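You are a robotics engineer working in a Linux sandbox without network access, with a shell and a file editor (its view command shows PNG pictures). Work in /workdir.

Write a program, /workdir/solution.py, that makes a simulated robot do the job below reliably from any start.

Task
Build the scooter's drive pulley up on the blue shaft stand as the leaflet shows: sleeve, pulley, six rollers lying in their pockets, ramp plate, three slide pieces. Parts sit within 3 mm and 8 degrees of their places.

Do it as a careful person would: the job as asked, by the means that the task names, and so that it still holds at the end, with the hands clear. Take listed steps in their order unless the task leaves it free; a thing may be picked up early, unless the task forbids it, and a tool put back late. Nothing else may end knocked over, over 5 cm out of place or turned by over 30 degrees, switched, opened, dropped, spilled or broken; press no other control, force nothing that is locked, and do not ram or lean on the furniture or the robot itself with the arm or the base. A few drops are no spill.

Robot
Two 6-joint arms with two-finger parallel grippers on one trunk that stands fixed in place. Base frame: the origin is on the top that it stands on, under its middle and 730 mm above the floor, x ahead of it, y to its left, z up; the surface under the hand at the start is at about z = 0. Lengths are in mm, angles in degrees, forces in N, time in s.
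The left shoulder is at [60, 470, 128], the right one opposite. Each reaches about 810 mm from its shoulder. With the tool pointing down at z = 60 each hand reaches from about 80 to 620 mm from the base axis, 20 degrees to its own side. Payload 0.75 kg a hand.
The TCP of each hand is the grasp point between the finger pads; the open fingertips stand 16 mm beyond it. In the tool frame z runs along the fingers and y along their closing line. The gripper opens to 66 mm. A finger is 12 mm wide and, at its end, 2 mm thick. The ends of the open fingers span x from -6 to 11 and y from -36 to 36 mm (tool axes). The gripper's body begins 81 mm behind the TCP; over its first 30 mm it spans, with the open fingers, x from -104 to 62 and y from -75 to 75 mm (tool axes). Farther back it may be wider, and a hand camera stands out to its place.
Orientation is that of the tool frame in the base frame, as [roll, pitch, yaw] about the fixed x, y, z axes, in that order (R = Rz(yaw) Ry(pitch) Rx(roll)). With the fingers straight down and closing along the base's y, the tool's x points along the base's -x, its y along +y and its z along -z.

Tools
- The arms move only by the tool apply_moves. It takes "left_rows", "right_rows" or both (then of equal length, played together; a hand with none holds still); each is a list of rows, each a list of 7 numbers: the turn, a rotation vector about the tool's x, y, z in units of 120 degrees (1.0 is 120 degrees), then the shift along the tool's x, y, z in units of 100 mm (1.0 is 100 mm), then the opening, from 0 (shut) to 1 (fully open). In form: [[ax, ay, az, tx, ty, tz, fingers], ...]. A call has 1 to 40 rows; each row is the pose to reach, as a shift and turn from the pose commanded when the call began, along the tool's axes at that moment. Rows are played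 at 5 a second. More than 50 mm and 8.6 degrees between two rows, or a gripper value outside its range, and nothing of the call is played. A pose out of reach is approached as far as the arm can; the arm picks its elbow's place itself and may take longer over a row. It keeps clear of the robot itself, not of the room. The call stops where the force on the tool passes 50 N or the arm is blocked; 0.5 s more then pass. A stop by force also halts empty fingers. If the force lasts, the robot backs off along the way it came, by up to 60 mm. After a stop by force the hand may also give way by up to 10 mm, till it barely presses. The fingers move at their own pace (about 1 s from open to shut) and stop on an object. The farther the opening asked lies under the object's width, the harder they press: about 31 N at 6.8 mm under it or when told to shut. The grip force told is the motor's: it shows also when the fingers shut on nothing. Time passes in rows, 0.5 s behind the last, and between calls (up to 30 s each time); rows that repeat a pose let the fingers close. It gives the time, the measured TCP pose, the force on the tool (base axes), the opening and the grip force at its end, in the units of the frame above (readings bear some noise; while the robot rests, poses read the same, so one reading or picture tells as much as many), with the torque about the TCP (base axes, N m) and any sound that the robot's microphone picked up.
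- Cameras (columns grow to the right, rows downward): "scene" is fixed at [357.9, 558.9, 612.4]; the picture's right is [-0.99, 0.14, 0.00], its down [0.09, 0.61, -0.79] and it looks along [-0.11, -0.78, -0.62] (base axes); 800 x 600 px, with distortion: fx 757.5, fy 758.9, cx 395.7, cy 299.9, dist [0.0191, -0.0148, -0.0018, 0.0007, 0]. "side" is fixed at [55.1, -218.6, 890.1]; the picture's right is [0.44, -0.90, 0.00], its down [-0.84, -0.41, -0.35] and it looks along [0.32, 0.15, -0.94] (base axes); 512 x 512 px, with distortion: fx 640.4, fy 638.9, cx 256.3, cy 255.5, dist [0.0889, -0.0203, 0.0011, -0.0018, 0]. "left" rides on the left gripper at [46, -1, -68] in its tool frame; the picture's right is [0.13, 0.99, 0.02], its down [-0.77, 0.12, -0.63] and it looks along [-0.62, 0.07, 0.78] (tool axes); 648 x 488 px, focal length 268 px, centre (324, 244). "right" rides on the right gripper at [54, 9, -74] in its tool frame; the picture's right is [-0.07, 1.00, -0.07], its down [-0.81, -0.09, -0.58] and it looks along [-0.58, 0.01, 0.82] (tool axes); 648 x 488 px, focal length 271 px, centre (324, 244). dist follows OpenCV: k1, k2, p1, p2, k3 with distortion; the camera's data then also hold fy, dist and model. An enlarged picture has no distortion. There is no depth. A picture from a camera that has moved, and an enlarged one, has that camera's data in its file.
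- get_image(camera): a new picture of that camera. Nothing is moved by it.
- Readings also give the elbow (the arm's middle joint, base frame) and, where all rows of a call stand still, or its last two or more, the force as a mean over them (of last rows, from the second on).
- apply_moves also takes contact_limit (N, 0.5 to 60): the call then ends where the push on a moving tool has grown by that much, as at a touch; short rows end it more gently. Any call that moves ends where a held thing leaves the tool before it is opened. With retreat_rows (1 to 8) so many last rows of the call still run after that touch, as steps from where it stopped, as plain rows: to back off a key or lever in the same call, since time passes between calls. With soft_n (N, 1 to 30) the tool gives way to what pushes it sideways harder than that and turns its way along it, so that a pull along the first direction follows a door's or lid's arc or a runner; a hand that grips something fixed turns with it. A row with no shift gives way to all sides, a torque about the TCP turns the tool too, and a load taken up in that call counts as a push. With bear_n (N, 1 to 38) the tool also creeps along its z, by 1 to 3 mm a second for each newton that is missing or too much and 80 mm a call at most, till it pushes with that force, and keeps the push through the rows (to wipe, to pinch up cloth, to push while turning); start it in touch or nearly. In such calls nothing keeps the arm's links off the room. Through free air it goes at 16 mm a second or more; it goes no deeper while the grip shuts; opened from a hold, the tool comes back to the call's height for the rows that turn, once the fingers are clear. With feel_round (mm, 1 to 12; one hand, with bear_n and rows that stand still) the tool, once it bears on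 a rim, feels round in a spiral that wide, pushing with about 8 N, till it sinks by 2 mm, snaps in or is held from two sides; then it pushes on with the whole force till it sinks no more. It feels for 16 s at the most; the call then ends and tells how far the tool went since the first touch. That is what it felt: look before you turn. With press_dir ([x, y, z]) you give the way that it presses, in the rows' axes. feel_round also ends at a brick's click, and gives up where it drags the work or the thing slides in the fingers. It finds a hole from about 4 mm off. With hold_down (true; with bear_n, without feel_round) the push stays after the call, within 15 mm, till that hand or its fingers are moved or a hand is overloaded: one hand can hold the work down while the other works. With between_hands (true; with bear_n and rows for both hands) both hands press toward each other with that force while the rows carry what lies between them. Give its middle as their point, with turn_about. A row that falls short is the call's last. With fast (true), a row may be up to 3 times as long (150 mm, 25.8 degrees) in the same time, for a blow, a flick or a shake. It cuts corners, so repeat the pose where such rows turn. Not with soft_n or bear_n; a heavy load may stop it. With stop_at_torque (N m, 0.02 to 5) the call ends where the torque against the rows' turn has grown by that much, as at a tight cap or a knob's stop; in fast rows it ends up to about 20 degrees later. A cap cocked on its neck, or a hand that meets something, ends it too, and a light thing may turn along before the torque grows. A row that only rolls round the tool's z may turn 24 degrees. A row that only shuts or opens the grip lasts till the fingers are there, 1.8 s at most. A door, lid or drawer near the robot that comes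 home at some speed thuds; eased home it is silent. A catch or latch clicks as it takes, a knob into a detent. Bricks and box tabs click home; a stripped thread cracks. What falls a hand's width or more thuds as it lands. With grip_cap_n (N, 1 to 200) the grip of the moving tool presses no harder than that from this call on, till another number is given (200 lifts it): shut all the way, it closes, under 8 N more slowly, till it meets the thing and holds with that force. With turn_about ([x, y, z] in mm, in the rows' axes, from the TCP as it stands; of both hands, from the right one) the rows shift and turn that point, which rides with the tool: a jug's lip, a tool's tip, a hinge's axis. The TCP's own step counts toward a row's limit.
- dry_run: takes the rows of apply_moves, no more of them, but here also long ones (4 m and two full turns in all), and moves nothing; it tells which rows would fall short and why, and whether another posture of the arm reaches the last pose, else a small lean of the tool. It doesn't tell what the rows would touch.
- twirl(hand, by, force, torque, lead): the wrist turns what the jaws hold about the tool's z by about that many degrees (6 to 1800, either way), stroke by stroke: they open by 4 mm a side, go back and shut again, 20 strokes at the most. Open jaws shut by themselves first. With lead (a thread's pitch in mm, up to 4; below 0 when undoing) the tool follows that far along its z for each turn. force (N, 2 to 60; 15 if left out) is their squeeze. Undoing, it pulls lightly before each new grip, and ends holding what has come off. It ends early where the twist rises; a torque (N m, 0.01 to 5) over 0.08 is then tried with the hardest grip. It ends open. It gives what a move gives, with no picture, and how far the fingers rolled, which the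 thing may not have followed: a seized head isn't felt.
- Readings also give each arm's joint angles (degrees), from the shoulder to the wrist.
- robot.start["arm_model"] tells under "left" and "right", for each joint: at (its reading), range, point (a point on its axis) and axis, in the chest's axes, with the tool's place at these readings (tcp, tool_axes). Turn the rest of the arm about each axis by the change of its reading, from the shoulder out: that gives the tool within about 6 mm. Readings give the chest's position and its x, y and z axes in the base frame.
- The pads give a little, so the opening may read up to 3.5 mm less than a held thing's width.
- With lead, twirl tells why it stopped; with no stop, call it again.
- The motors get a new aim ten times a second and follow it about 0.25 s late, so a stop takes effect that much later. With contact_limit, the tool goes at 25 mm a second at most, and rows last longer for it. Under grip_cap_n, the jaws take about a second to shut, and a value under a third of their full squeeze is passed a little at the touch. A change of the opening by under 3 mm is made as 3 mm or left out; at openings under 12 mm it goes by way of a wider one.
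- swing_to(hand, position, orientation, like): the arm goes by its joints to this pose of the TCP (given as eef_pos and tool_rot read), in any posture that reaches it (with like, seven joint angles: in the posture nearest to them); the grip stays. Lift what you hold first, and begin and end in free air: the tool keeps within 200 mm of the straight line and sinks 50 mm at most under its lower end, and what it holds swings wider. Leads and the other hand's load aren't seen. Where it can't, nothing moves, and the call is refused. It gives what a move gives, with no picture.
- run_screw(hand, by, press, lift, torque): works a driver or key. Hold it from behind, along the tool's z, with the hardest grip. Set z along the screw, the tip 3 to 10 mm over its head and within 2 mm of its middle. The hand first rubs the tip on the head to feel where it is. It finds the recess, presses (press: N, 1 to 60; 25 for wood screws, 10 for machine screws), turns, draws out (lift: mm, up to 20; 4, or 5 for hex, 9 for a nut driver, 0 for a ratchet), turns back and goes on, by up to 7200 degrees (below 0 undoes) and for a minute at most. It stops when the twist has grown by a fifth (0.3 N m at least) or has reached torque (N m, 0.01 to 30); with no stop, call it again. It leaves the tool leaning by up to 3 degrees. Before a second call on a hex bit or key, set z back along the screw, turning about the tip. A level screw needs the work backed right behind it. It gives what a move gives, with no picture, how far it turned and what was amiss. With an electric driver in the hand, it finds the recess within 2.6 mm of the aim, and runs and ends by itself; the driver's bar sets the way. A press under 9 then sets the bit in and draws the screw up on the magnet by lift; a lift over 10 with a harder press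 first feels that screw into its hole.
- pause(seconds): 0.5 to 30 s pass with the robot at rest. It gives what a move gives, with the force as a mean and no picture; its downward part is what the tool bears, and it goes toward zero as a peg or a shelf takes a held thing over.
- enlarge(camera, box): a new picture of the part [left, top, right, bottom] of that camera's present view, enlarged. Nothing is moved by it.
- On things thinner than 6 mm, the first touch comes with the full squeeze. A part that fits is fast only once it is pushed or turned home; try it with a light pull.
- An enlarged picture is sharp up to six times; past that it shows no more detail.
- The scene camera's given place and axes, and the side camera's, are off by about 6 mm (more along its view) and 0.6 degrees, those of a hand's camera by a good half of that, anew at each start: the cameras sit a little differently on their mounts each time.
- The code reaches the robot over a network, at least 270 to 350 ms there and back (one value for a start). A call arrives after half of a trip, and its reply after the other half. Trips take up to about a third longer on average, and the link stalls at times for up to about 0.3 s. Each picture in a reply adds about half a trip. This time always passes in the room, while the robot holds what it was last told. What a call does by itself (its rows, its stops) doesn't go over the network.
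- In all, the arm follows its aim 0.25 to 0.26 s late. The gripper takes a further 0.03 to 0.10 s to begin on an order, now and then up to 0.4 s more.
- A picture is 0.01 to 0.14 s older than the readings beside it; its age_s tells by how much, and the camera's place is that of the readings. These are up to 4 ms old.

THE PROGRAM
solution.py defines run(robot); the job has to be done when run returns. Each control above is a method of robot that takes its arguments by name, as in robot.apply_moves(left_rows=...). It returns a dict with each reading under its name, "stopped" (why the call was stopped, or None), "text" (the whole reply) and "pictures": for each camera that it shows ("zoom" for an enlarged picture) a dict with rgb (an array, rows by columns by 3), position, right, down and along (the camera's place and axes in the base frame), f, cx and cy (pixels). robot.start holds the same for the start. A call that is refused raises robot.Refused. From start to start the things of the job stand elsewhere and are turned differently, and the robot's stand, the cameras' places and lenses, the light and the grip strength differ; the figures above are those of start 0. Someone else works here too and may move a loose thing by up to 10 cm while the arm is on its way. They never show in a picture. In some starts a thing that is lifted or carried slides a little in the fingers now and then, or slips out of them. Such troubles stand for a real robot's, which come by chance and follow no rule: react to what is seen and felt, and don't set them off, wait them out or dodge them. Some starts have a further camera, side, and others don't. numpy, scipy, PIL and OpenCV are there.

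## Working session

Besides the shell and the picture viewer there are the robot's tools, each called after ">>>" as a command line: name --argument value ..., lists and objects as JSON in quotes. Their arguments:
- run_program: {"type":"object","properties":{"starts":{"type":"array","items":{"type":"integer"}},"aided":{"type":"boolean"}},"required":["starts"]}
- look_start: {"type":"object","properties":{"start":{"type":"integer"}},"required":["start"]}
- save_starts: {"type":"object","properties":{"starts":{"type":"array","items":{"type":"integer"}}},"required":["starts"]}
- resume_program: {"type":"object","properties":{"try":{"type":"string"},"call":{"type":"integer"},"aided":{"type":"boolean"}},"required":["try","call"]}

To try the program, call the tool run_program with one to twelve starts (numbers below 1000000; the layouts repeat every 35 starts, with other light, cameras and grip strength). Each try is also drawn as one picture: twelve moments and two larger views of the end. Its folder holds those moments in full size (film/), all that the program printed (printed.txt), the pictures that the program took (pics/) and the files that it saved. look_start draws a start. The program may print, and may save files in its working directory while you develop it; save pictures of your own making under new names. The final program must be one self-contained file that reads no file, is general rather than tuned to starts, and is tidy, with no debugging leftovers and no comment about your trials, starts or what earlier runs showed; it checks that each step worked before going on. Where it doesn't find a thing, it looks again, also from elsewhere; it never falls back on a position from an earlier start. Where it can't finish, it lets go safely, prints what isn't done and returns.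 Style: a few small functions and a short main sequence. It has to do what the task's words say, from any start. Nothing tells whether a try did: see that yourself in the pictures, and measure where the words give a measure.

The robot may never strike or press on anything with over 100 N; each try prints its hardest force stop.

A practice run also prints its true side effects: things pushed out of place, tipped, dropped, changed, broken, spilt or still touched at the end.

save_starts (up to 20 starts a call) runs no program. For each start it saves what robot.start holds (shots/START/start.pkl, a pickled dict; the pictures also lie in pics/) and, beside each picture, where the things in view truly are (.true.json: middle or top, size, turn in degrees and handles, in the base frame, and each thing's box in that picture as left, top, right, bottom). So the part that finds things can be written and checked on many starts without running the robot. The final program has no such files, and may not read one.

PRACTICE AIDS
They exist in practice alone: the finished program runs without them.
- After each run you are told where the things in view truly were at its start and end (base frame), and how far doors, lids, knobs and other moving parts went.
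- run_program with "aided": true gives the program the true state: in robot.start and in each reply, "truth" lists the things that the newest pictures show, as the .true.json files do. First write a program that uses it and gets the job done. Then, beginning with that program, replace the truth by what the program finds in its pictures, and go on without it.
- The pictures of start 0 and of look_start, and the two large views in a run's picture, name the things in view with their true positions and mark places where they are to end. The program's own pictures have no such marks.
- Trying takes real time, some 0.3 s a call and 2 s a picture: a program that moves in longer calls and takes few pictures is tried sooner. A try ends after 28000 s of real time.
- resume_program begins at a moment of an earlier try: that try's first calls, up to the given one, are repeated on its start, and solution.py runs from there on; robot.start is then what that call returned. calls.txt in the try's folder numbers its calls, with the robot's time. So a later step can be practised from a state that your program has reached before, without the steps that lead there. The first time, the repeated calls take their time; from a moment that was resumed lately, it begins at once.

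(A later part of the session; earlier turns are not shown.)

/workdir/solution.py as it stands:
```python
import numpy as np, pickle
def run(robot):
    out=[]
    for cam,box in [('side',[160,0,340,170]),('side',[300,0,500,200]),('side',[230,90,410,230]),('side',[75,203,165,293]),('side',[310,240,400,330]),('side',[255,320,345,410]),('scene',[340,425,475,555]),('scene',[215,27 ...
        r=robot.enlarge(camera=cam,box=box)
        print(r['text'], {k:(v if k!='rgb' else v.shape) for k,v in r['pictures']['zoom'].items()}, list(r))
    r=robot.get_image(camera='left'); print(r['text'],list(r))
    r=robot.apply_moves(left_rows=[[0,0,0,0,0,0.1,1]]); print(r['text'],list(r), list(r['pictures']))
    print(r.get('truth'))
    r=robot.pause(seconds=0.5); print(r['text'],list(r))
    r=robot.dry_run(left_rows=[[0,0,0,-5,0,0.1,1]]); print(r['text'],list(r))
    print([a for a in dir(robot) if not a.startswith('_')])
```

>>> run_program --starts '[0]' --aided true

```text
start 0: the program ran to its end; ended at 8 s after 15 calls; force stops 0; side effects: none; picture: runs/003_start0/film.png
truly, at the start (base frame, mm): blue shaft stand middle [301.0, -51.0, 39.0], turned -99.0 degrees; steel sleeve middle [423.0, -76.0, 26.0], turned 135.0 degrees; drive pulley middle [273.0, 101.0, 29.0], turned 112.0 degrees; gold ramp plate middle [377.0, -226.0, 14.0], turned 96.0 degrees; red roller middle [251.0, -168.0, 17.0], turned 172.0 degrees; red roller middle [252.0, -196.0, 17.0], turned 166.0 degrees; red roller middle [437.0, 38.0, 17.0], turned 47.0 degrees; red roller middle [216.0, -151.0, 17.0], turned 159.0 degrees; red roller middle [189.0, -193.0, 17.0], turned 157.0 degrees; red roller middle [379.0, -141.0, 17.0], turned -61.0 degrees; black slide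 piece middle [416.0, -132.0, 19.0], turned 161.0 degrees; black slide piece middle [245.0, -240.0, 19.0], turned 98.0 degrees; black slide piece middle [153.0, -263.0, 19.0], turned 65.0 degrees; pulley parts board middle [304.0, -66.0, 10.0], turned -98.0 degrees; pulley leaflet middle [578.0, -59.0, 133.0], turned -94.0 degrees
truly, at the end (base frame, mm): blue shaft stand middle [301.0, -51.0, 39.0], turned -99.0 degrees; steel sleeve middle [423.0, -76.0, 26.0], turned 135.0 degrees; drive pulley middle [273.0, 101.0, 29.0], turned 112.0 degrees; gold ramp plate middle [377.0, -226.0, 14.0], turned 96.0 degrees; red roller middle [251.0, -168.0, 17.0], turned 172.0 degrees; red roller middle [252.0, -196.0, 17.0], turned 166.0 degrees; red roller middle [437.0, 38.0, 17.0], turned 47.0 degrees; red roller middle [216.0, -151.0, 17.0], turned 159.0 degrees; red roller middle [189.0, -193.0, 17.0], turned 157.0 degrees; red roller middle [379.0, -141.0, 17.0], turned -61.0 degrees; black slide piece middle [416.0, -132.0, 19.0], turned 161.0 degrees; black slide piece middle [245.0, -240.0, 19.0], turned 98.0 degrees; black slide piece middle [153.0, -263.0, 19.0], turned 65.0 degrees; pulley parts board middle [304.0, -66.0, 10.0], turned -98.0 degrees; pulley leaflet middle [578.0, -59.0, 133.0], turned -94.0 degrees
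[19.0, 19.0, 15.0], 'yaw': 159.0, 'tilt': 90, 'foot_top_z': [8.0, 27.0]}, {'name': 'red roller', 'centre': [189.0, -193.0, 17.0], 'size': [19.0, 19.0, 15.0], 'yaw': 157.0, 'tilt': 90, 'foot_top_z': [8.0, 27.0]}, {'name': 'red roller', 'centre': [379.0, -141.0, 17.0], 'size': [19.0, 19.0, 15.0], 'yaw': -61.0, 'tilt': 90, 'foot_top_z': [8.0, 27.0]}, {'name': 'black slide piece', 'centre': [416.0, -132.0, 19.0], 'size': [15.0, 20.0, 23.0], 'yaw': 161.0, 'tilt': 0, 'foot_top_z': [8.0, 30.0]}, {'name': 'black slide piece', 'centre': [245.0, -240.0, 19.0], 'size': [15.0, 20.0, 23.0], 'yaw': 98.0, 'tilt': 0, 'foot_top_z': [8.0, 30.0]}, {'name': 'black slide piece', 'centre': [153.0, -263.0, 19.0], 'size': [15.0, 20.0, 23.0], 'yaw': 65.0, 'tilt': 0, 'foot_top_z': [8.0, 30.0]}, {'name': 'pulley parts board', 'centre': [304.0, -66.0, 10.0], 'size': [490.0, 284.0, 20.0], 'yaw': -98.0, 'tilt': 0, 'foot_top_z': [0.0, 20.0]}, {'name': 'pulley leaflet', 'centre': [578.0, -59.0, 133.0], 'size': [420.0, 193.0, 265.0], 'yaw': -94.0, 'tilt': 0, 'foot_top_z': [0.0, 265.0]}]
time: 7.9
left_eef_pos: [286.1, 41.9, 253.6]
left_tool_rot: [178.1, -0.9, 179.6]
left_force: [4.8, -10.3, 5.7]
left_mean force: [5.51, -10.14, 4.65]
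left_ft_torque: [0.08, 0.0, 0.01]
left_gripper_width: 65.9
left_grasp_force: 0.0
left_joint angles: [62.2, 32.0, 0.0, 38.1, 0.0, 112.0, 61.7]
left_elbow: [158.0, 285.0, 351.0]
right_eef_pos: [384.1, -292.6, 219.3]
right_tool_rot: [-179.2, -1.0, -179.9]
right_force: [-2.0, -1.8, -1.3]
right_mean force: [-1.37, -0.62, -0.84]
right_ft_torque: [0.05, 0.01, 0.06]
right_gripper_width: 65.9
right_grasp_force: 0.0
right_joint angles: [28.8, 2.8, 0.0, 88.4, -0.2, 90.2, 28.6]
right_elbow: [125.1, -433.9, 425.0]
chest position: [-0.0, 0.1, 127.9]
chest axes: [[1.0, 0.0, 0.0], [0.0, 1.0, 0.0], [0.0, 0.0, 1.0]] ['stopped', 'text', 'time', 'left_eef_pos', 'left_tool_rot', 'left_force', 'left_mean force', 'left_ft_torque', 'left_gripper_width', 'left_grasp_force', 'left_joint angles', 'left_elbow', 'right_eef_pos', 'right_tool_rot', 'right_force', 'right_mean force', 'right_ft_torque', 'right_gripper_width', 'right_grasp_force', 'right_joint angles', 'right_elbow', 'chest position', 'chest axes', 'truth', 'pictures']
left hand would fall short: row 1 (row 1: joint 5 at its end (1 is at the shoulder); short by 458.0 mm and 0.0 degrees; no clear posture reaches the last pose from here) ['stopped', 'text', 'left hand would fall short', 'truth', 'pictures']
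['Refused', 'start']
```

```bash
cd /workdir; ls -R runs/003_start0; cat runs/003_start0/calls.txt; cut -c1-600 runs/003_start0/printed.txt | head -60
```

```text
runs/003_start0:
calls.txt
film
film.png
pics
printed.txt
solution.py

runs/003_start0/film:
00_0s.png
01_0s.png
02_0s.png
03_5s.png
04_5s.png
05_5s.png
06_5s.png
07_5s.png
08_5s.png
09_8s.png
10_8s.png
11_8s.png

runs/003_start0/pics:
000_left.json
000_left.png
000_right.json
000_right.png
000_scene.json
000_scene.png
000_side.json
000_side.png
001_zoom.json
001_zoom.png
002_zoom.json
002_zoom.png
003_zoom.json
003_zoom.png
004_zoom.json
004_zoom.png
005_zoom.json
005_zoom.png
006_zoom.json
006_zoom.png
007_zoom.json
007_zoom.png
008_zoom.json
008_zoom.png
009_zoom.json
009_zoom.png
010_zoom.json
010_zoom.png
011_zoom.json
011_zoom.png
012_left.json
012_left.png
1 0.2 s enlarge
2 0.7 s enlarge
3 1.1 s enlarge
4 1.6 s enlarge
5 2.1 s enlarge
6 2.6 s enlarge
7 3.0 s enlarge
8 3.5 s enlarge
9 4.0 s enlarge
10 4.5 s enlarge
11 4.9 s enlarge
12 5.4 s get_image
13 6.6 s apply_moves
14 7.9 s pause
15 8.2 s dry_run
2.85 times; it has an f, cx and cy of its own {'position': array([  55.1, -218.6,  890.1]), 'right': array([ 0.4381, -0.8989,  0.    ]), 'down': array([-0.8415, -0.4101, -0.3516]), 'along': array([ 0.3161,  0.154 , -0.9361]), 'f': 1827.3, 'cx': 273.6, 'cy': 724.2, 'age_s': 0.069, 'rgb': (512, 512, 3)} ['stopped', 'text', '2.85 times; it has an f, cx and cy of its own', 'truth', 'pictures']
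2.59 times; it has an f, cx and cy of its own {'position': array([  55.1, -218.6,  890.1]), 'right': array([ 0.4381, -0.8989,  0.    ]), 'down': array([-0.8415, -0.4101, -0.3516]), 'along': array([ 0.3161,  0.154 , -0.9361]), 'f': 1656.6, 'cx': -112.0, 'cy': 654.5, 'age_s': 0.072, 'rgb': (512, 512, 3)} ['stopped', 'text', '2.59 times; it has an f, cx and cy of its own', 'truth', 'pictures']
2.85 times; it has an f, cx and cy of its own {'position': array([  55.1, -218.6,  890.1]), 'right': array([ 0.4381, -0.8989,  0.    ]), 'down': array([-0.8415, -0.4101, -0.3516]), 'along': array([ 0.3161,  0.154 , -0.9361]), 'f': 1828.1, 'cx': 74.9, 'cy': 527.7, 'age_s': 0.074, 'rgb': (512, 512, 3)} ['stopped', 'text', '2.85 times; it has an f, cx and cy of its own', 'truth', 'pictures']
5.69 times; it has an f, cx and cy of its own {'position': array([  55.1, -218.6,  890.1]), 'right': array([ 0.4381, -0.8989,  0.    ]), 'down': array([-0.8415, -0.4101, -0.3516]), 'along': array([ 0.3161,  0.154 , -0.9361]), 'f': 3644.9, 'cx': 1026.4, 'cy': 298.8, 'age_s': 0.077, 'rgb': (512, 512, 3)} ['stopped', 'text', '5.69 times; it has an f, cx and cy of its own', 'truth', 'pictures']
5.68 times; it has an f, cx and cy of its own {'position': array([  55.1, -218.6,  890.1]), 'right': array([ 0.4381, -0.8989,  0.    ]), 'down': array([-0.8415, -0.4101, -0.3516]), 'along': array([ 0.3161,  0.154 , -0.9361]), 'f': 3638.5, 'cx': -303.5, 'cy': 88.2, 'age_s': 0.079, 'rgb': (512, 512, 3)} ['stopped', 'text', '5.68 times; it has an f, cx and cy of its own', 'truth', 'pictures']
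5.70 times; it has an f, cx and cy of its own {'position': array([  55.1, -218.6,  890.1]), 'right': array([ 0.4381, -0.8989,  0.    ]), 'down': array([-0.8415, -0.4101, -0.3516]), 'along': array([ 0.3161,  0.154 , -0.9361]), 'f': 3651.4, 'cx': 7.1, 'cy': -366.9, 'age_s': 0.091, 'rgb': (512, 512, 3)} ['stopped', 'text', '5.70 times; it has an f, cx and cy of its own', 'truth', 'pictures']
4.64 times; it has an f, cx and cy of its own {'position': array([357.9, 558.9, 612.4]), 'right': array([-0.9905,  0.1377,  0.    ]), 'down': array([ 0.0851,  0.6123, -0.7861]), 'along': array([-0.1082, -0.7786, -0.6182]), 'f': 3513.1, 'cx': 345.5, 'cy': -579.2, 'age_s': 0.1, 'rgb': (602, 800, 3)} ['stopped', 'text', '4.64 times; it has an f, cx and cy of its own', 'truth', 'pictures']
4.63 times; it has an f, cx and cy of its own {'position': array([357.9, 558.9, 612.4]), 'right': array([-0.9905,  0.1377,  0.    ]), 'down': array([ 0.0851,  0.6123, -0.7861]), 'along': array([-0.1082, -0.7786, -0.6182]), 'f': 3511.0, 'cx': 935.9, 'cy': 138.3, 'age_s': 0.112, 'rgb': (602, 800, 3)} ['stopped', 'text', '4.63 times; it has an f, cx and cy of its own', 'truth', 'pictures']
5.47 times; it has an f, cx and cy of its own {'position': array([357.9, 558.9, 612.4]), 'right': array([-0.9905,  0.1377,  0.    ]), 'down': array([ 0.0851,  0.6123, -0.7861]), 'along': array([-0.1082, -0.7786, -0.6182]), 'f': 4147.0, 'cx': 595.5, 'cy': -164.4, 'age_s': 0.125, 'rgb': (602, 800, 3)} ['stopped', 'text', '5.47 times; it has an f, cx and cy of its own', 'truth', 'pictures']
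5.48 times; it has an f, cx and cy of its own {'position': array([357.9, 558.9, 612.4]), 'right': array([-0.9905,  0.1377,  0.    ]), 'down': array([ 0.0851,  0.6123, -0.7861]), 'along': array([-0.1082, -0.7786, -0.6182]), 'f': 4153.0, 'cx': 321.6, 'cy': 327.3, 'age_s': 0.071, 'rgb': (602, 800, 3)} ['stopped', 'text', '5.48 times; it has an f, cx and cy of its own', 'truth', 'pictures']
4.63 times; it has an f, cx and cy of its own {'position': array([ 331.1, -281.1,  293.5]), 'right': array([0.0648, 0.9967, 0.0496]), 'down': array([ 0.823 , -0.0815,  0.5621]), 'along': array([ 0.5642,  0.0044, -0.8256]), 'f': 1255.3, 'cx': -351.8, 'cy': 713.8, 'age_s': 0.03, 'rgb': (488, 648, 3)} ['stopped', 'text', '4.63 times; it has an f, cx and cy of its own', 'truth', 'pictures']
taken ['stopped', 'text', 'taken', 'truth', 'pictures']
time: 6.6
left_eef_pos: [286.2, 41.7, 253.7]
left_tool_rot: [178.1, -0.9, 179.6]
left_force: [5.0, -10.5, 4.2]
left_ft_torque: [0.04, 0.0, -0.03]
left_gripper_width: 65.9
left_grasp_force: 0.0
left_joint angles: [62.2, 32.1, 0.0, 37.8, 0.0, 112.2, 61.7]
left_elbow: [157.9, 284.0, 350.0]
right_eef_pos: [384.1, -292.6, 219.3]
right_tool_rot: [-179.2, -1.0, -179.9]
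right_force: [-1.7, -0.2, -0.6]
right_ft_torque: [0.08, -0.04, 0.02]
right_gripper_width: 65.9
right_grasp_force: 0.0
right_joint angles: [28.8, 2.8, 0.0, 88.4, -0.2, 90.2, 28.6]
right_elbow: [125.1, -433.9, 425.0]
left joints allow a turn about the tool's z of: [230.0, -110.0]
chest position: [-0.0, 0.1, 127.9]
chest axes: [[1.0, 0.0, 0.0], [0.0, 1.0, 0.0], [0.0, 0.0, 1.0]] ['stopped', 'text', 'time', 'left_eef_pos', 'left_tool_rot', 'left_force', 'left_ft_torque', 'left_gripper_width', 'left_grasp_force', 'left_joint angles', 'left_elbow', 'right_eef_pos', 'right_tool_rot', 'right_force', 'right_ft_torque', 'right_gripper_width', 'right_grasp_force', 'right_joint angles', 'right_elbow', "left joints allow a turn about the tool's z of", 'chest position', 'chest axes', 'truth', 'pictures'] []
[{'name': 'blue shaft stand', 'centre': [301.0, -51.0, 39.0], 'size': [122.0, 122.0, 63.0], 'yaw': -99.0, 'tilt': 0, 'foot_top_z': [8.0, 71.0]}, {'name': 'steel sleeve', 'centre': [423.0, -76.0, 26.0], 'size': [24.0, 24.0, 35.0], 'yaw': 135.0, 'tilt': 0, 'foot_top_z': [8.0, 43.0]}, {'name': 'drive pulley', 'centre': [273.0, 101.0, 29.0], 'size': [113.0, 113.0, 43.0], 'yaw': 112.0, 'tilt': 0, 'foot_top_z': [8.0, 51.0]}, {'name': 'gold ramp plate', 'centre': [377.0, -226.0, 14.0], 'size': [94.0, 95.0, 13.0], 'yaw': 96.0, 'tilt': 0, 'foot_top_z': [8.0, 21.0]}, {'name': 'red roller', 'centre': [25
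time: 7.9
left_eef_pos: [286.1, 41.9, 253.6]
left_tool_rot: [178.1, -0.9, 179.6]
left_force: [4.8, -10.3, 5.7]
left_mean force: [5.51, -10.14, 4.65]
left_ft_torque: [0.08, 0.0, 0.01]
left_gripper_width: 65.9
left_grasp_force: 0.0
left_joint angles: [62.2, 32.0, 0.0, 38.1, 0.0, 112.0, 61.7]
left_elbow: [158.0, 285.0, 351.0]
right_eef_pos: [384.1, -292.6, 219.3]
right_tool_rot: [-179.2, -1.0, -179.9]
right_force: [-2.0, -1.8, -1.3]
right_mean force: [-1.37, -0.62, -0.84]
right_ft_torque: [0.05, 0.01, 0.06]
right_gripper_width: 65.9
right_grasp_force: 0.0
right_joint angles: [28.8, 2.8, 0.0, 88.4, -0.2, 90.2, 28.6]
right_elbow: [125.1, -433.9, 425.0]
chest position: [-0.0, 0.1, 127.9]
chest axes: [[1.0, 0.0, 0.0], [0.0, 1.0, 0.0], [0.0, 0.0, 1.0]] ['stopped', 'text', 'time', 'left_eef_pos', 'left_tool_rot', 'left_force', 'left_mean force', 'left_ft_torque', 'left_gripper_width', 'left_grasp_force', 'left_joint angles', 'left_elbow', 'right_eef_pos', 'right_tool_rot', 'right_force', 'right_mean force', 'right_ft_torque', 'right_gripper_width', 'right_grasp_force', 'right_joint angles', 'right_elbow', 'chest position', 'chest axes', 'truth', 'pictures']
left hand would fall short: row 1 (row 1: joint 5 at its end (1 is at the shoulder); short by 458.0 mm and 0.0 degrees; no clear posture reaches the last pose from here) ['stopped', 'text', 'left hand would fall short', 'truth', 'pictures']
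['Refused', 'start']
```

```bash
cd /workdir; cat > mont.py <<'E'
import sys,cv2,numpy as np
def mont(ims,cols,w,h=None,labels=None):
    out=[]
    for k,im in enumerate(ims):
        hh=h or int(w*0.75)
        s=min(w/im.shape[1],hh/im.shape[0])
        r=cv2.resize(im,(int(im.shape[1]*s),int(im.shape[0]*s)),interpolation=cv2.INTER_AREA if s<1 else cv2.INTER_CUBIC)
        c=np.zeros((hh,w,3),np.uint8); c[:r.shape[0],:r.shape[1]]=r
        if labels: cv2.putText(c,str(labels[k]),(3,14),0,0.5,(0,255,255),1,cv2.LINE_AA)
        out.append(c)
    while len(out)%cols: out.append(np.zeros_like(out[0]))
    return np.vstack([np.hstack(out[i:i+cols]) for i in range(0,len(out),cols)])
if __name__=='__main__':
    o,cols,w=sys.argv[1],int(sys.argv[2]),int(sys.argv[3])
    fs=sys.argv[4:]
    cv2.imwrite(o,mont([cv2.imread(f) for f in fs],cols,w,labels=[f.split('/')[-1][:-4] for f in fs]))
E
P=runs/003_start0/pics; python3 mont.py v/a.png 3 660 $P/00[1-6]_zoom.png; python3 mont.py v/b.png 2 800 $P/00[7-9]_zoom.png $P/011_zoom.png
```

```text
(no output)
```

View /workdir/v/a.png

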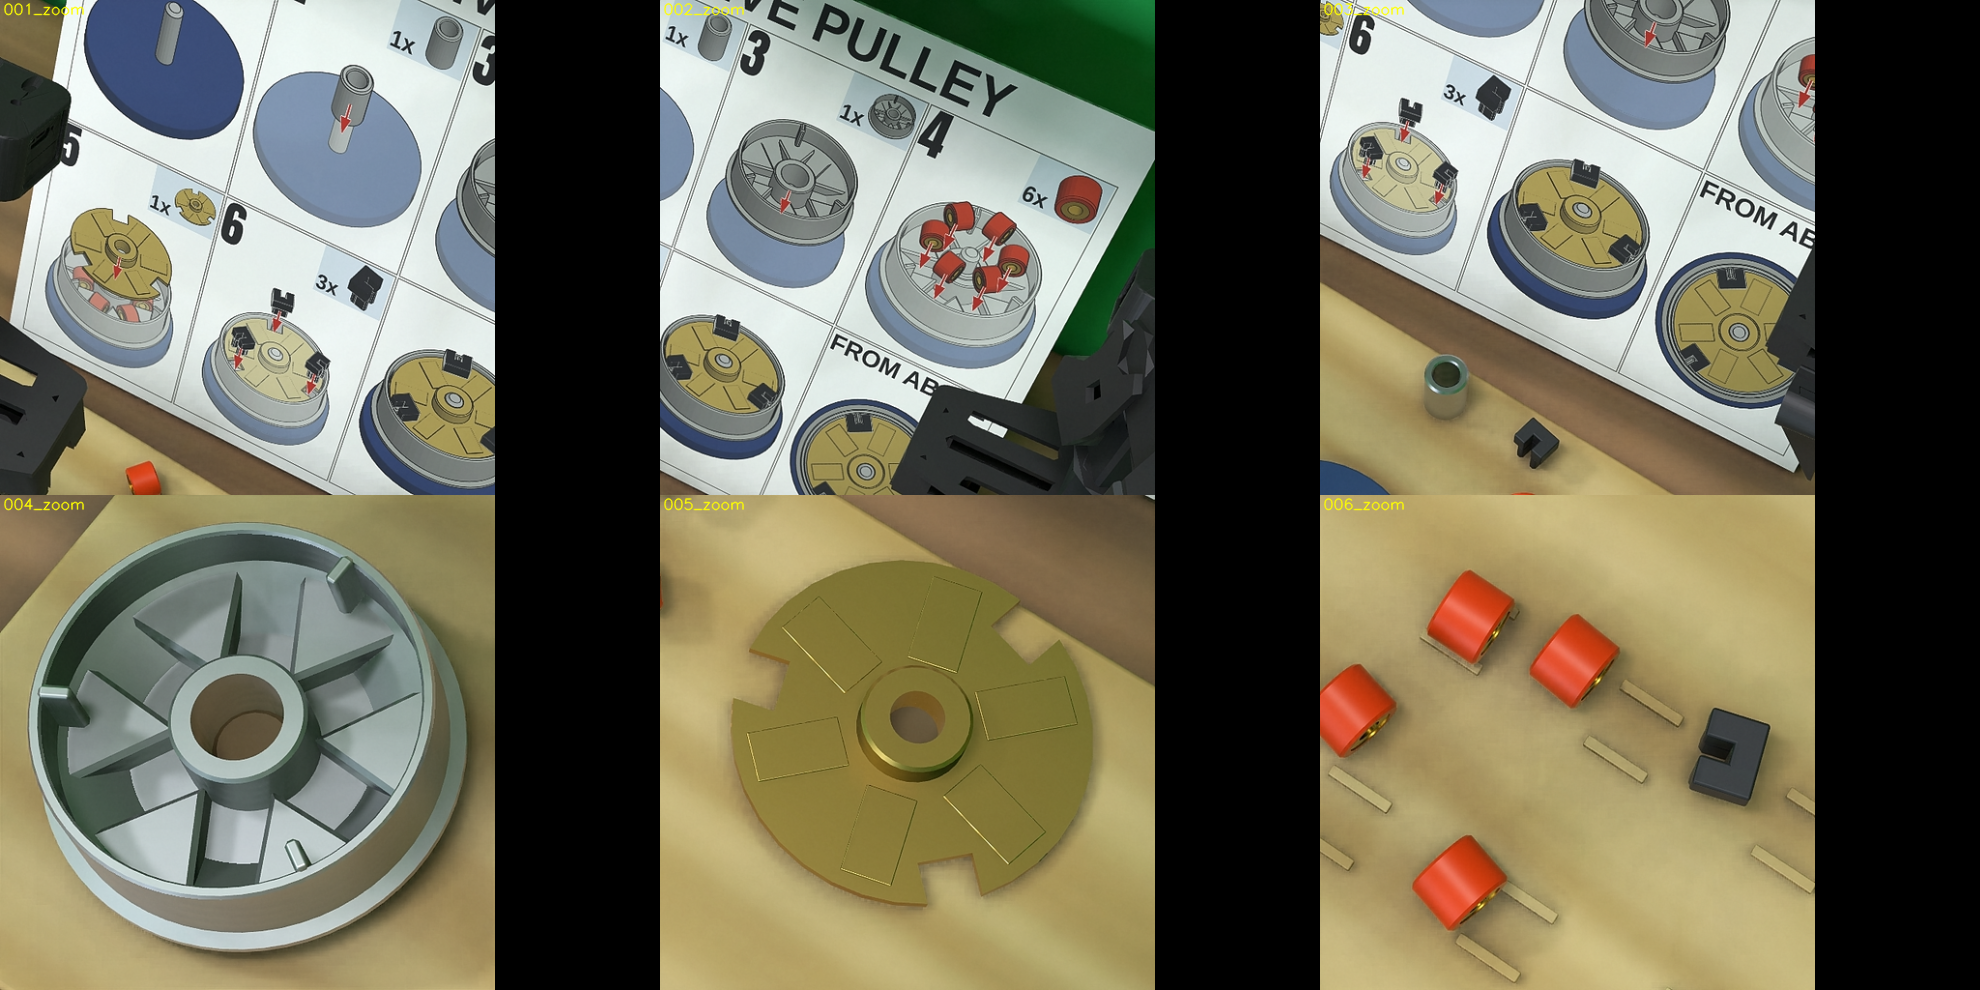

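View /workdir/v/b.png

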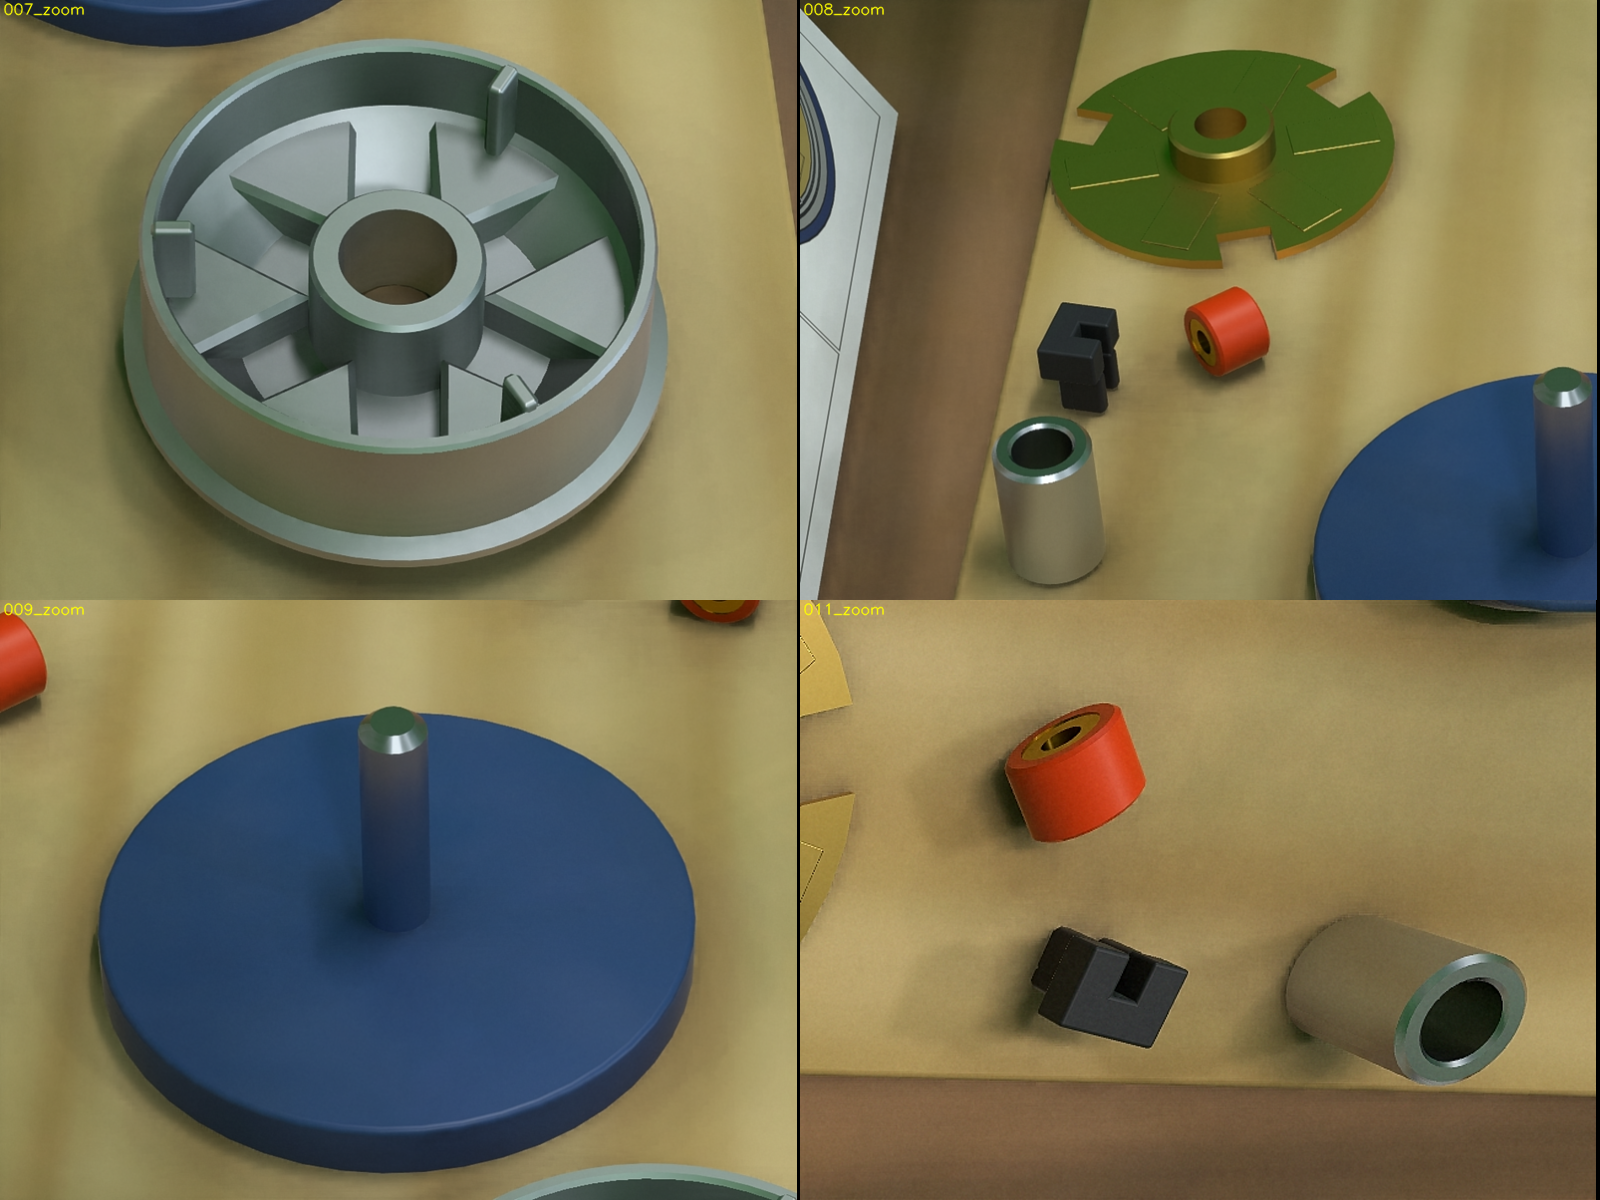

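```bash
cd /workdir; cat > common.py <<'E'
import pickle,json,glob,os
import numpy as np
def truth(i):
    T={}
    for f in glob.glob(f'/workdir/shots/{i}/pics/*.true.json'):
        for t in json.load(open(f))['things']:
            T[(t['name'],tuple(t.get('centre',t.get('top'))))]=t
    return [T[k] for k in sorted(T)]
def start(i): return pickle.load(open(f'/workdir/shots/{i}/start.pkl','rb'))
def ids(): return sorted(int(d) for d in os.listdir('/workdir/shots'))
E
cat > /tmp/a.py <<'E'
import sys; sys.path.insert(0,'/workdir')
from common import *
import cv2
from collections import Counter
ims=[]
for i in ids():
    T=truth(i); s=start(i)
    c=Counter(t['name'] for t in T)
    b=[t for t in T if 'board' in t['name']][0]; st=[t for t in T if 'stand' in t['name']][0]
    lf=[t for t in T if 'leaf' in t['name']][0]
    odd=[(t['name'].split()[1],t['tilt'],t['foot_top_z'][0]-st['foot_top_z'][0]) for t in T if ('board' not in t['name'] and 'leaf' not in t['name']) and (t['tilt']!=(90 if 'roller' in t['name'] else 0) or abs(t['foot_top_z'][0]-st['foot_top_z'][0])>1)]
    print(i,len(T),len(s['pictures']),'board',b['size'][0],'stand',st['centre'][:2],st['foot_top_z'][0],'leaf',lf['centre'][0],odd)
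    im=np.full((260,320,3),255,np.uint8)
    P=lambda x,y:(int(160-y*0.4),int(280-x*0.4))
    for t in T:
        x,y,_=t['centre']; n=t['name']
        col=(0,0,255) if 'roller' in n else (0,0,0) if 'slide' in n else (255,0,0) if 'stand' in n else (0,180,180) if 'ramp' in n else (128,128,128)
        if 'board' in n or 'leaf' in n or 'slide' in n:
            a=np.radians(t['yaw']);R=np.array([[np.cos(a),-np.sin(a)],[np.sin(a),np.cos(a)]])
            q=np.array([[1,1],[1,-1],[-1,-1],[-1,1]])*np.array(t['size'][:2])/2@R.T+[x,y]
            cv2.polylines(im,[np.array([P(*p) for p in q])],True,col,2 if 'slide' in n else 1)
        else: cv2.circle(im,P(x,y),int(t['size'][0]*0.2+.5),col,-1)
    cv2.putText(im,str(i),(3,14),0,0.5,(0,0,0))
    ims.append(im)
from mont import mont
cv2.imwrite('v/a.png',mont(ims[:36],6,320,260))
E
python3 /tmp/a.py
```

```text
0 15 4 board 490.0 stand [301.0, -51.0] 8.0 leaf 578.0 []
1 15 4 board 484.0 stand [196.0, 80.0] 7.0 leaf 528.0 []
2 15 4 board 474.0 stand [323.0, 51.0] 6.0 leaf 628.0 []
3 15 4 board 471.0 stand [252.0, -15.0] 2.0 leaf 542.0 [('slide', 0, -8.0)]
4 15 4 board 480.0 stand [265.0, 10.0] 3.0 leaf 568.0 []
5 15 4 board 493.0 stand [318.0, 0.0] 7.0 leaf 620.0 [('slide', 0, -8.0), ('pulley', 3, -3.0)]
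6 15 4 board 472.0 stand [323.0, 96.0] 1.0 leaf 621.0 [('slide', 0, -8.0), ('slide', 0, -8.0), ('pulley', 2, -2.0)]
7 15 4 board 469.0 stand [292.0, 38.0] 7.0 leaf 626.0 []
8 15 4 board 469.0 stand [340.0, 47.0] 0.0 leaf 624.0 [('slide', 0, -7.0)]
9 15 4 board 499.0 stand [226.0, 17.0] 0.0 leaf 585.0 [('slide', 0, -8.0)]
10 15 4 board 464.0 stand [311.0, 15.0] -2.0 leaf 620.0 []
11 15 4 board 499.0 stand [283.0, 61.0] 5.0 leaf 570.0 []
12 15 4 board 487.0 stand [252.0, 49.0] -1.0 leaf 594.0 []
13 15 4 board 475.0 stand [321.0, 36.0] 1.0 leaf 610.0 []
14 15 4 board 469.0 stand [298.0, 100.0] 0.0 leaf 603.0 []
15 15 4 board 469.0 stand [278.0, -2.0] 1.0 leaf 599.0 []
16 15 4 board 473.0 stand [324.0, 12.0] 2.0 leaf 614.0 [('slide', 0, -7.0)]
17 15 4 board 495.0 stand [223.0, 39.0] -1.0 leaf 523.0 [('slide', 0, -8.0), ('slide', 0, -8.0)]
18 15 4 board 494.0 stand [321.0, 23.0] 4.0 leaf 616.0 [('slide', 0, -8.0)]
19 15 4 board 478.0 stand [323.0, 1.0] 2.0 leaf 621.0 []
20 15 4 board 473.0 stand [314.0, 23.0] -1.0 leaf 598.0 []
21 15 4 board 471.0 stand [306.0, 50.0] -1.0 leaf 609.0 [('slide', 0, -8.0)]
22 15 4 board 495.0 stand [320.0, 57.0] 5.0 leaf 624.0 [('slide', 75, -11.0)]
23 15 4 board 476.0 stand [236.0, 47.0] 0.0 leaf 562.0 []
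24 15 4 board 487.0 stand [317.0, 40.0] 1.0 leaf 615.0 [('slide', 0, -8.0), ('slide', 90, -8.0), ('sleeve', 0, -8.0)]
25 15 4 board 486.0 stand [245.0, 12.0] 5.0 leaf 533.0 [('slide', 0, -7.0), ('sleeve', 0, -7.0)]
26 15 4 board 465.0 stand [310.0, 65.0] 7.0 leaf 600.0 [('slide', 0, -8.0), ('sleeve', 0, -8.0)]
27 15 4 board 466.0 stand [249.0, 58.0] 0.0 leaf 591.0 [('slide', 0, -8.0), ('slide', 140, -8.0)]
28 15 4 board 498.0 stand [293.0, 58.0] 5.0 leaf 599.0 [('sleeve', 0, -8.0)]
29 15 4 board 482.0 stand [305.0, 81.0] 0.0 leaf 594.0 [('slide', 0, -8.0), ('slide', 0, -8.0)]
30 15 4 board 468.0 stand [307.0, 85.0] 3.0 leaf 603.0 []
31 15 4 board 485.0 stand [245.0, -3.0] 7.0 leaf 529.0 [('slide', 0, -8.0)]
32 15 4 board 466.0 stand [263.0, 97.0] 7.0 leaf 604.0 [('slide', 0, -7.0), ('slide', 0, -7.0)]
33 15 4 board 477.0 stand [318.0, 70.0] 5.0 leaf 609.0 []
34 15 4 board 485.0 stand [332.0, 65.0] 3.0 leaf 623.0 []
35 15 4 board 490.0 stand [301.0, -51.0] 8.0 leaf 578.0 []
36 15 4 board 484.0 stand [196.0, 80.0] 7.0 leaf 528.0 []
70 15 4 board 490.0 stand [301.0, -51.0] 8.0 leaf 578.0 []
71 15 4 board 484.0 stand [196.0, 80.0] 7.0 leaf 528.0 []
```

View /workdir/v/a.png

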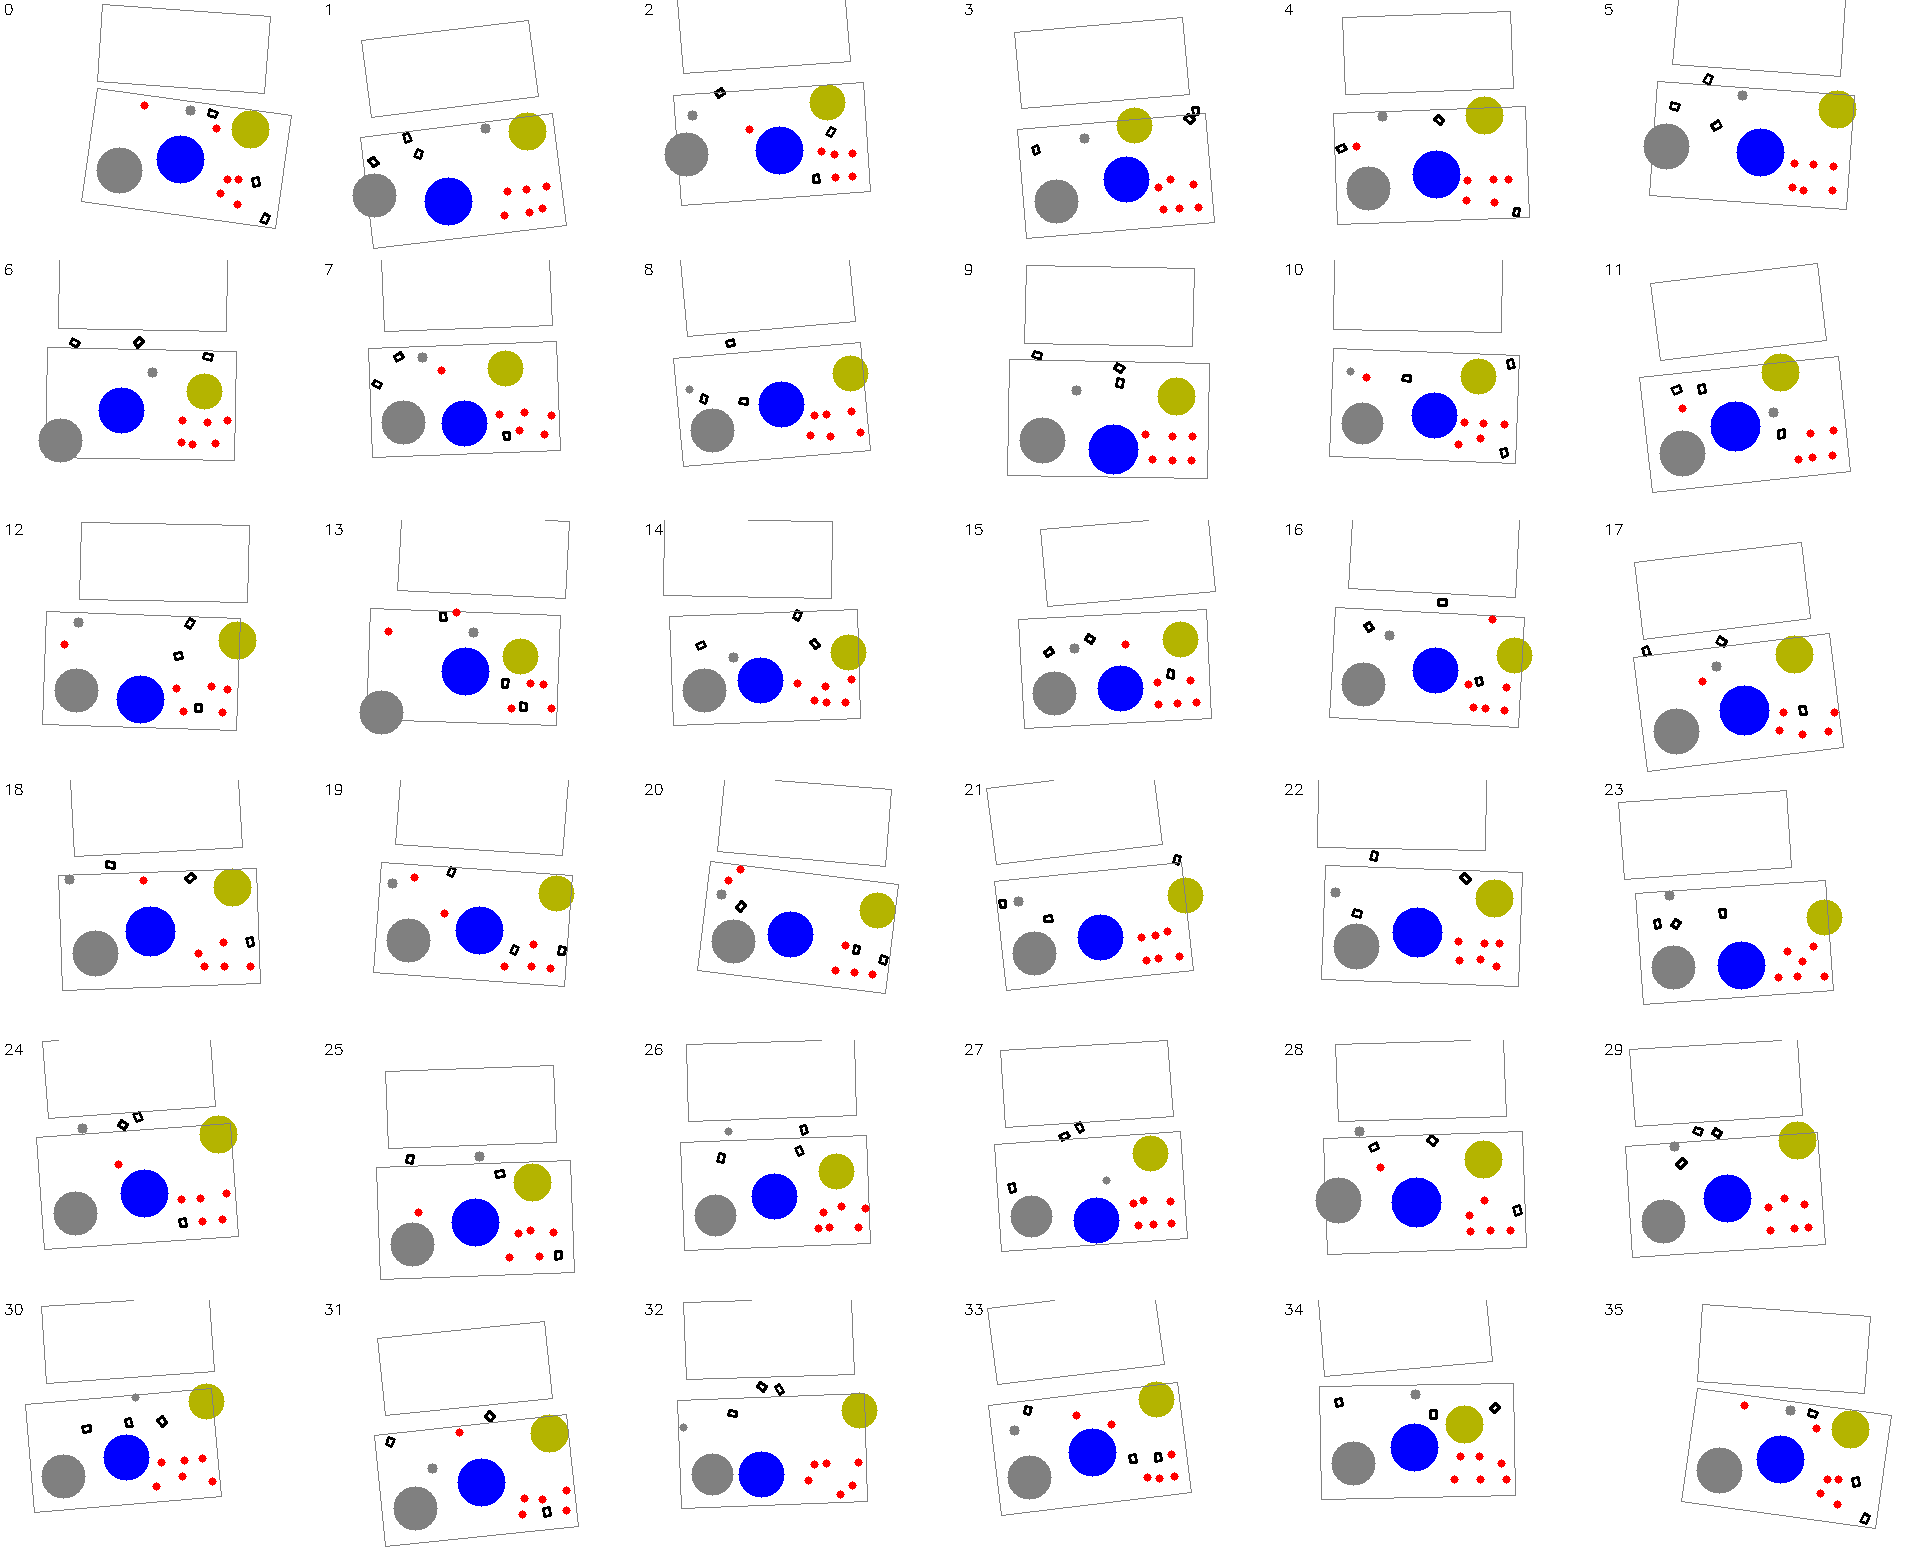

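```bash
cd /workdir; cat > explib.py <<'E'
import numpy as np, pickle, os, time
from scipy.spatial.transform import Rotation as Rot
LOG=[]
def pose(p,R):
    T=np.eye(4);T[:3,:3]=R;T[:3,3]=p;return T
def down(yaw,lean=0):
    return (Rot.from_euler('z',yaw,degrees=True)*Rot.from_euler('x',180,degrees=True)*Rot.from_euler('y',lean,degrees=True)).as_matrix()
class Hand:
    def __init__(s,robot,side):
        s.robot=robot;s.side=side;s.r=robot.start;s.cmd=s.T;s.open=1
    @property
    def T(s): return pose(s.r[s.side+'_eef_pos'],Rot.from_euler('xyz',s.r[s.side+'_tool_rot'],degrees=True).as_matrix())
    def log(s,tag,r):
        LOG.append(dict(tag=tag,side=s.side,cmd=s.cmd.copy(),T=s.T,r={k:v for k,v in s.r.items() if k not in('pictures','text')},pics={c:{k:v for k,v in p.items() if k!='rgb'} for c,p in r['pictures'].items()},n=len(LOG)+1))
    def rows(s,Ts,**kw):
        rows=[]
        for T in Ts:
            D=np.linalg.inv(s.cmd)@T
            rows.append([*(Rot.from_matrix(D[:3,:3]).as_rotvec(degrees=True)/120),*(D[:3,3]/100),s.open])
        s.r=s.robot.apply_moves(**{s.side+'_rows':[[float(v) for v in r] for r in rows]},**kw)
        s.cmd=Ts[-1].copy(); s.log('move',s.r)
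        if s.r['stopped']: print('STOP',len(LOG),s.r['stopped'])
    def go(s,T,step=30,hold=0,**kw):
        rv=Rot.from_matrix(s.cmd[:3,:3].T@T[:3,:3]).as_rotvec()
        d=T[:3,3]-s.cmd[:3,3]
        n=int(max(1,np.ceil(np.linalg.norm(d)/step),np.ceil(np.degrees(np.linalg.norm(rv))/8)))
        s.rows([pose(s.cmd[:3,3]+d*k/n,s.cmd[:3,:3]@Rot.from_rotvec(rv*k/n).as_matrix()) for k in list(range(1,n+1))+[n]*hold],**kw)
    def by(s,d,**kw):
        T=s.cmd.copy();T[:3,3]+=d;s.go(T,**kw)
    def pic(s,cam=None,box=None):
        r=s.robot.get_image(camera=cam or s.side) if box is None else s.robot.enlarge(camera=cam or s.side,box=[float(b) for b in box])
        s.log('pic',r); return list(r['pictures'].values())[0]
def proj(c,P):
    d=np.asarray(P,float)-c['position'];z=d@c['along']
    return np.stack([c['cx']+c['f']*(d@c['right'])/z,c['cy']+c['f']*(d@c['down'])/z],-1)
def save(): pickle.dump(LOG,open('log.pkl','wb'))
E
cat explib.py > solution.py; cat >> solution.py <<'E'
def run(robot):
    print(os.getcwd())
    t0=time.time()
    L=Hand(robot,'left')
    L.go(pose([300,40,150],down(180)))
    for ax in range(3):
        for sg in (1,-1,1):
            for k in range(10):
                d=np.zeros(3);d[ax]=1.5*sg
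                L.by(d)
    print(time.time()-t0)
    save()
E
```

```text
(no output)
```

>>> run_program --starts '[0]'

```text
start 0: the program ran to its end; ended at 95 s after 91 calls; force stops 0; side effects: none; picture: runs/004_start0/film.png
truly, at the start (base frame, mm): blue shaft stand middle [301.0, -51.0, 39.0], turned -99.0 degrees; steel sleeve middle [423.0, -76.0, 26.0], turned 135.0 degrees; drive pulley middle [273.0, 101.0, 29.0], turned 112.0 degrees; gold ramp plate middle [377.0, -226.0, 14.0], turned 96.0 degrees; red roller middle [251.0, -168.0, 17.0], turned 172.0 degrees; red roller middle [252.0, -196.0, 17.0], turned 166.0 degrees; red roller middle [437.0, 38.0, 17.0], turned 47.0 degrees; red roller middle [216.0, -151.0, 17.0], turned 159.0 degrees; red roller middle [189.0, -193.0, 17.0], turned 157.0 degrees; red roller middle [379.0, -141.0, 17.0], turned -61.0 degrees; black slide piece middle [416.0, -132.0, 19.0], turned 161.0 degrees; black slide piece middle [245.0, -240.0, 19.0], turned 98.0 degrees; black slide piece middle [153.0, -263.0, 19.0], turned 65.0 degrees; pulley parts board middle [304.0, -66.0, 10.0], turned -98.0 degrees; pulley leaflet middle [578.0, -59.0, 133.0], turned -94.0 degrees
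truly, at the end (base frame, mm): blue shaft stand middle [301.0, -51.0, 39.0], turned -99.0 degrees; steel sleeve middle [423.0, -76.0, 26.0], turned 135.0 degrees; drive pulley middle [273.0, 101.0, 29.0], turned 112.0 degrees; gold ramp plate middle [377.0, -226.0, 14.0], turned 96.0 degrees; red roller middle [251.0, -168.0, 17.0], turned 172.0 degrees; red roller middle [252.0, -196.0, 17.0], turned 166.0 degrees; red roller middle [437.0, 38.0, 17.0], turned 47.0 degrees; red roller middle [216.0, -151.0, 17.0], turned 159.0 degrees; red roller middle [189.0, -193.0, 17.0], turned 157.0 degrees; red roller middle [379.0, -141.0, 17.0], turned -61.0 degrees; black slide piece middle [416.0, -132.0, 19.0], turned 161.0 degrees; black slide piece middle [245.0, -240.0, 19.0], turned 98.0 degrees; black slide piece middle [153.0, -263.0, 19.0], turned 65.0 degrees; pulley parts board middle [304.0, -66.0, 10.0], turned -98.0 degrees; pulley leaflet middle [578.0, -59.0, 133.0], turned -94.0 degrees
/workdir/runs/004_start0
67.35682797431946
```

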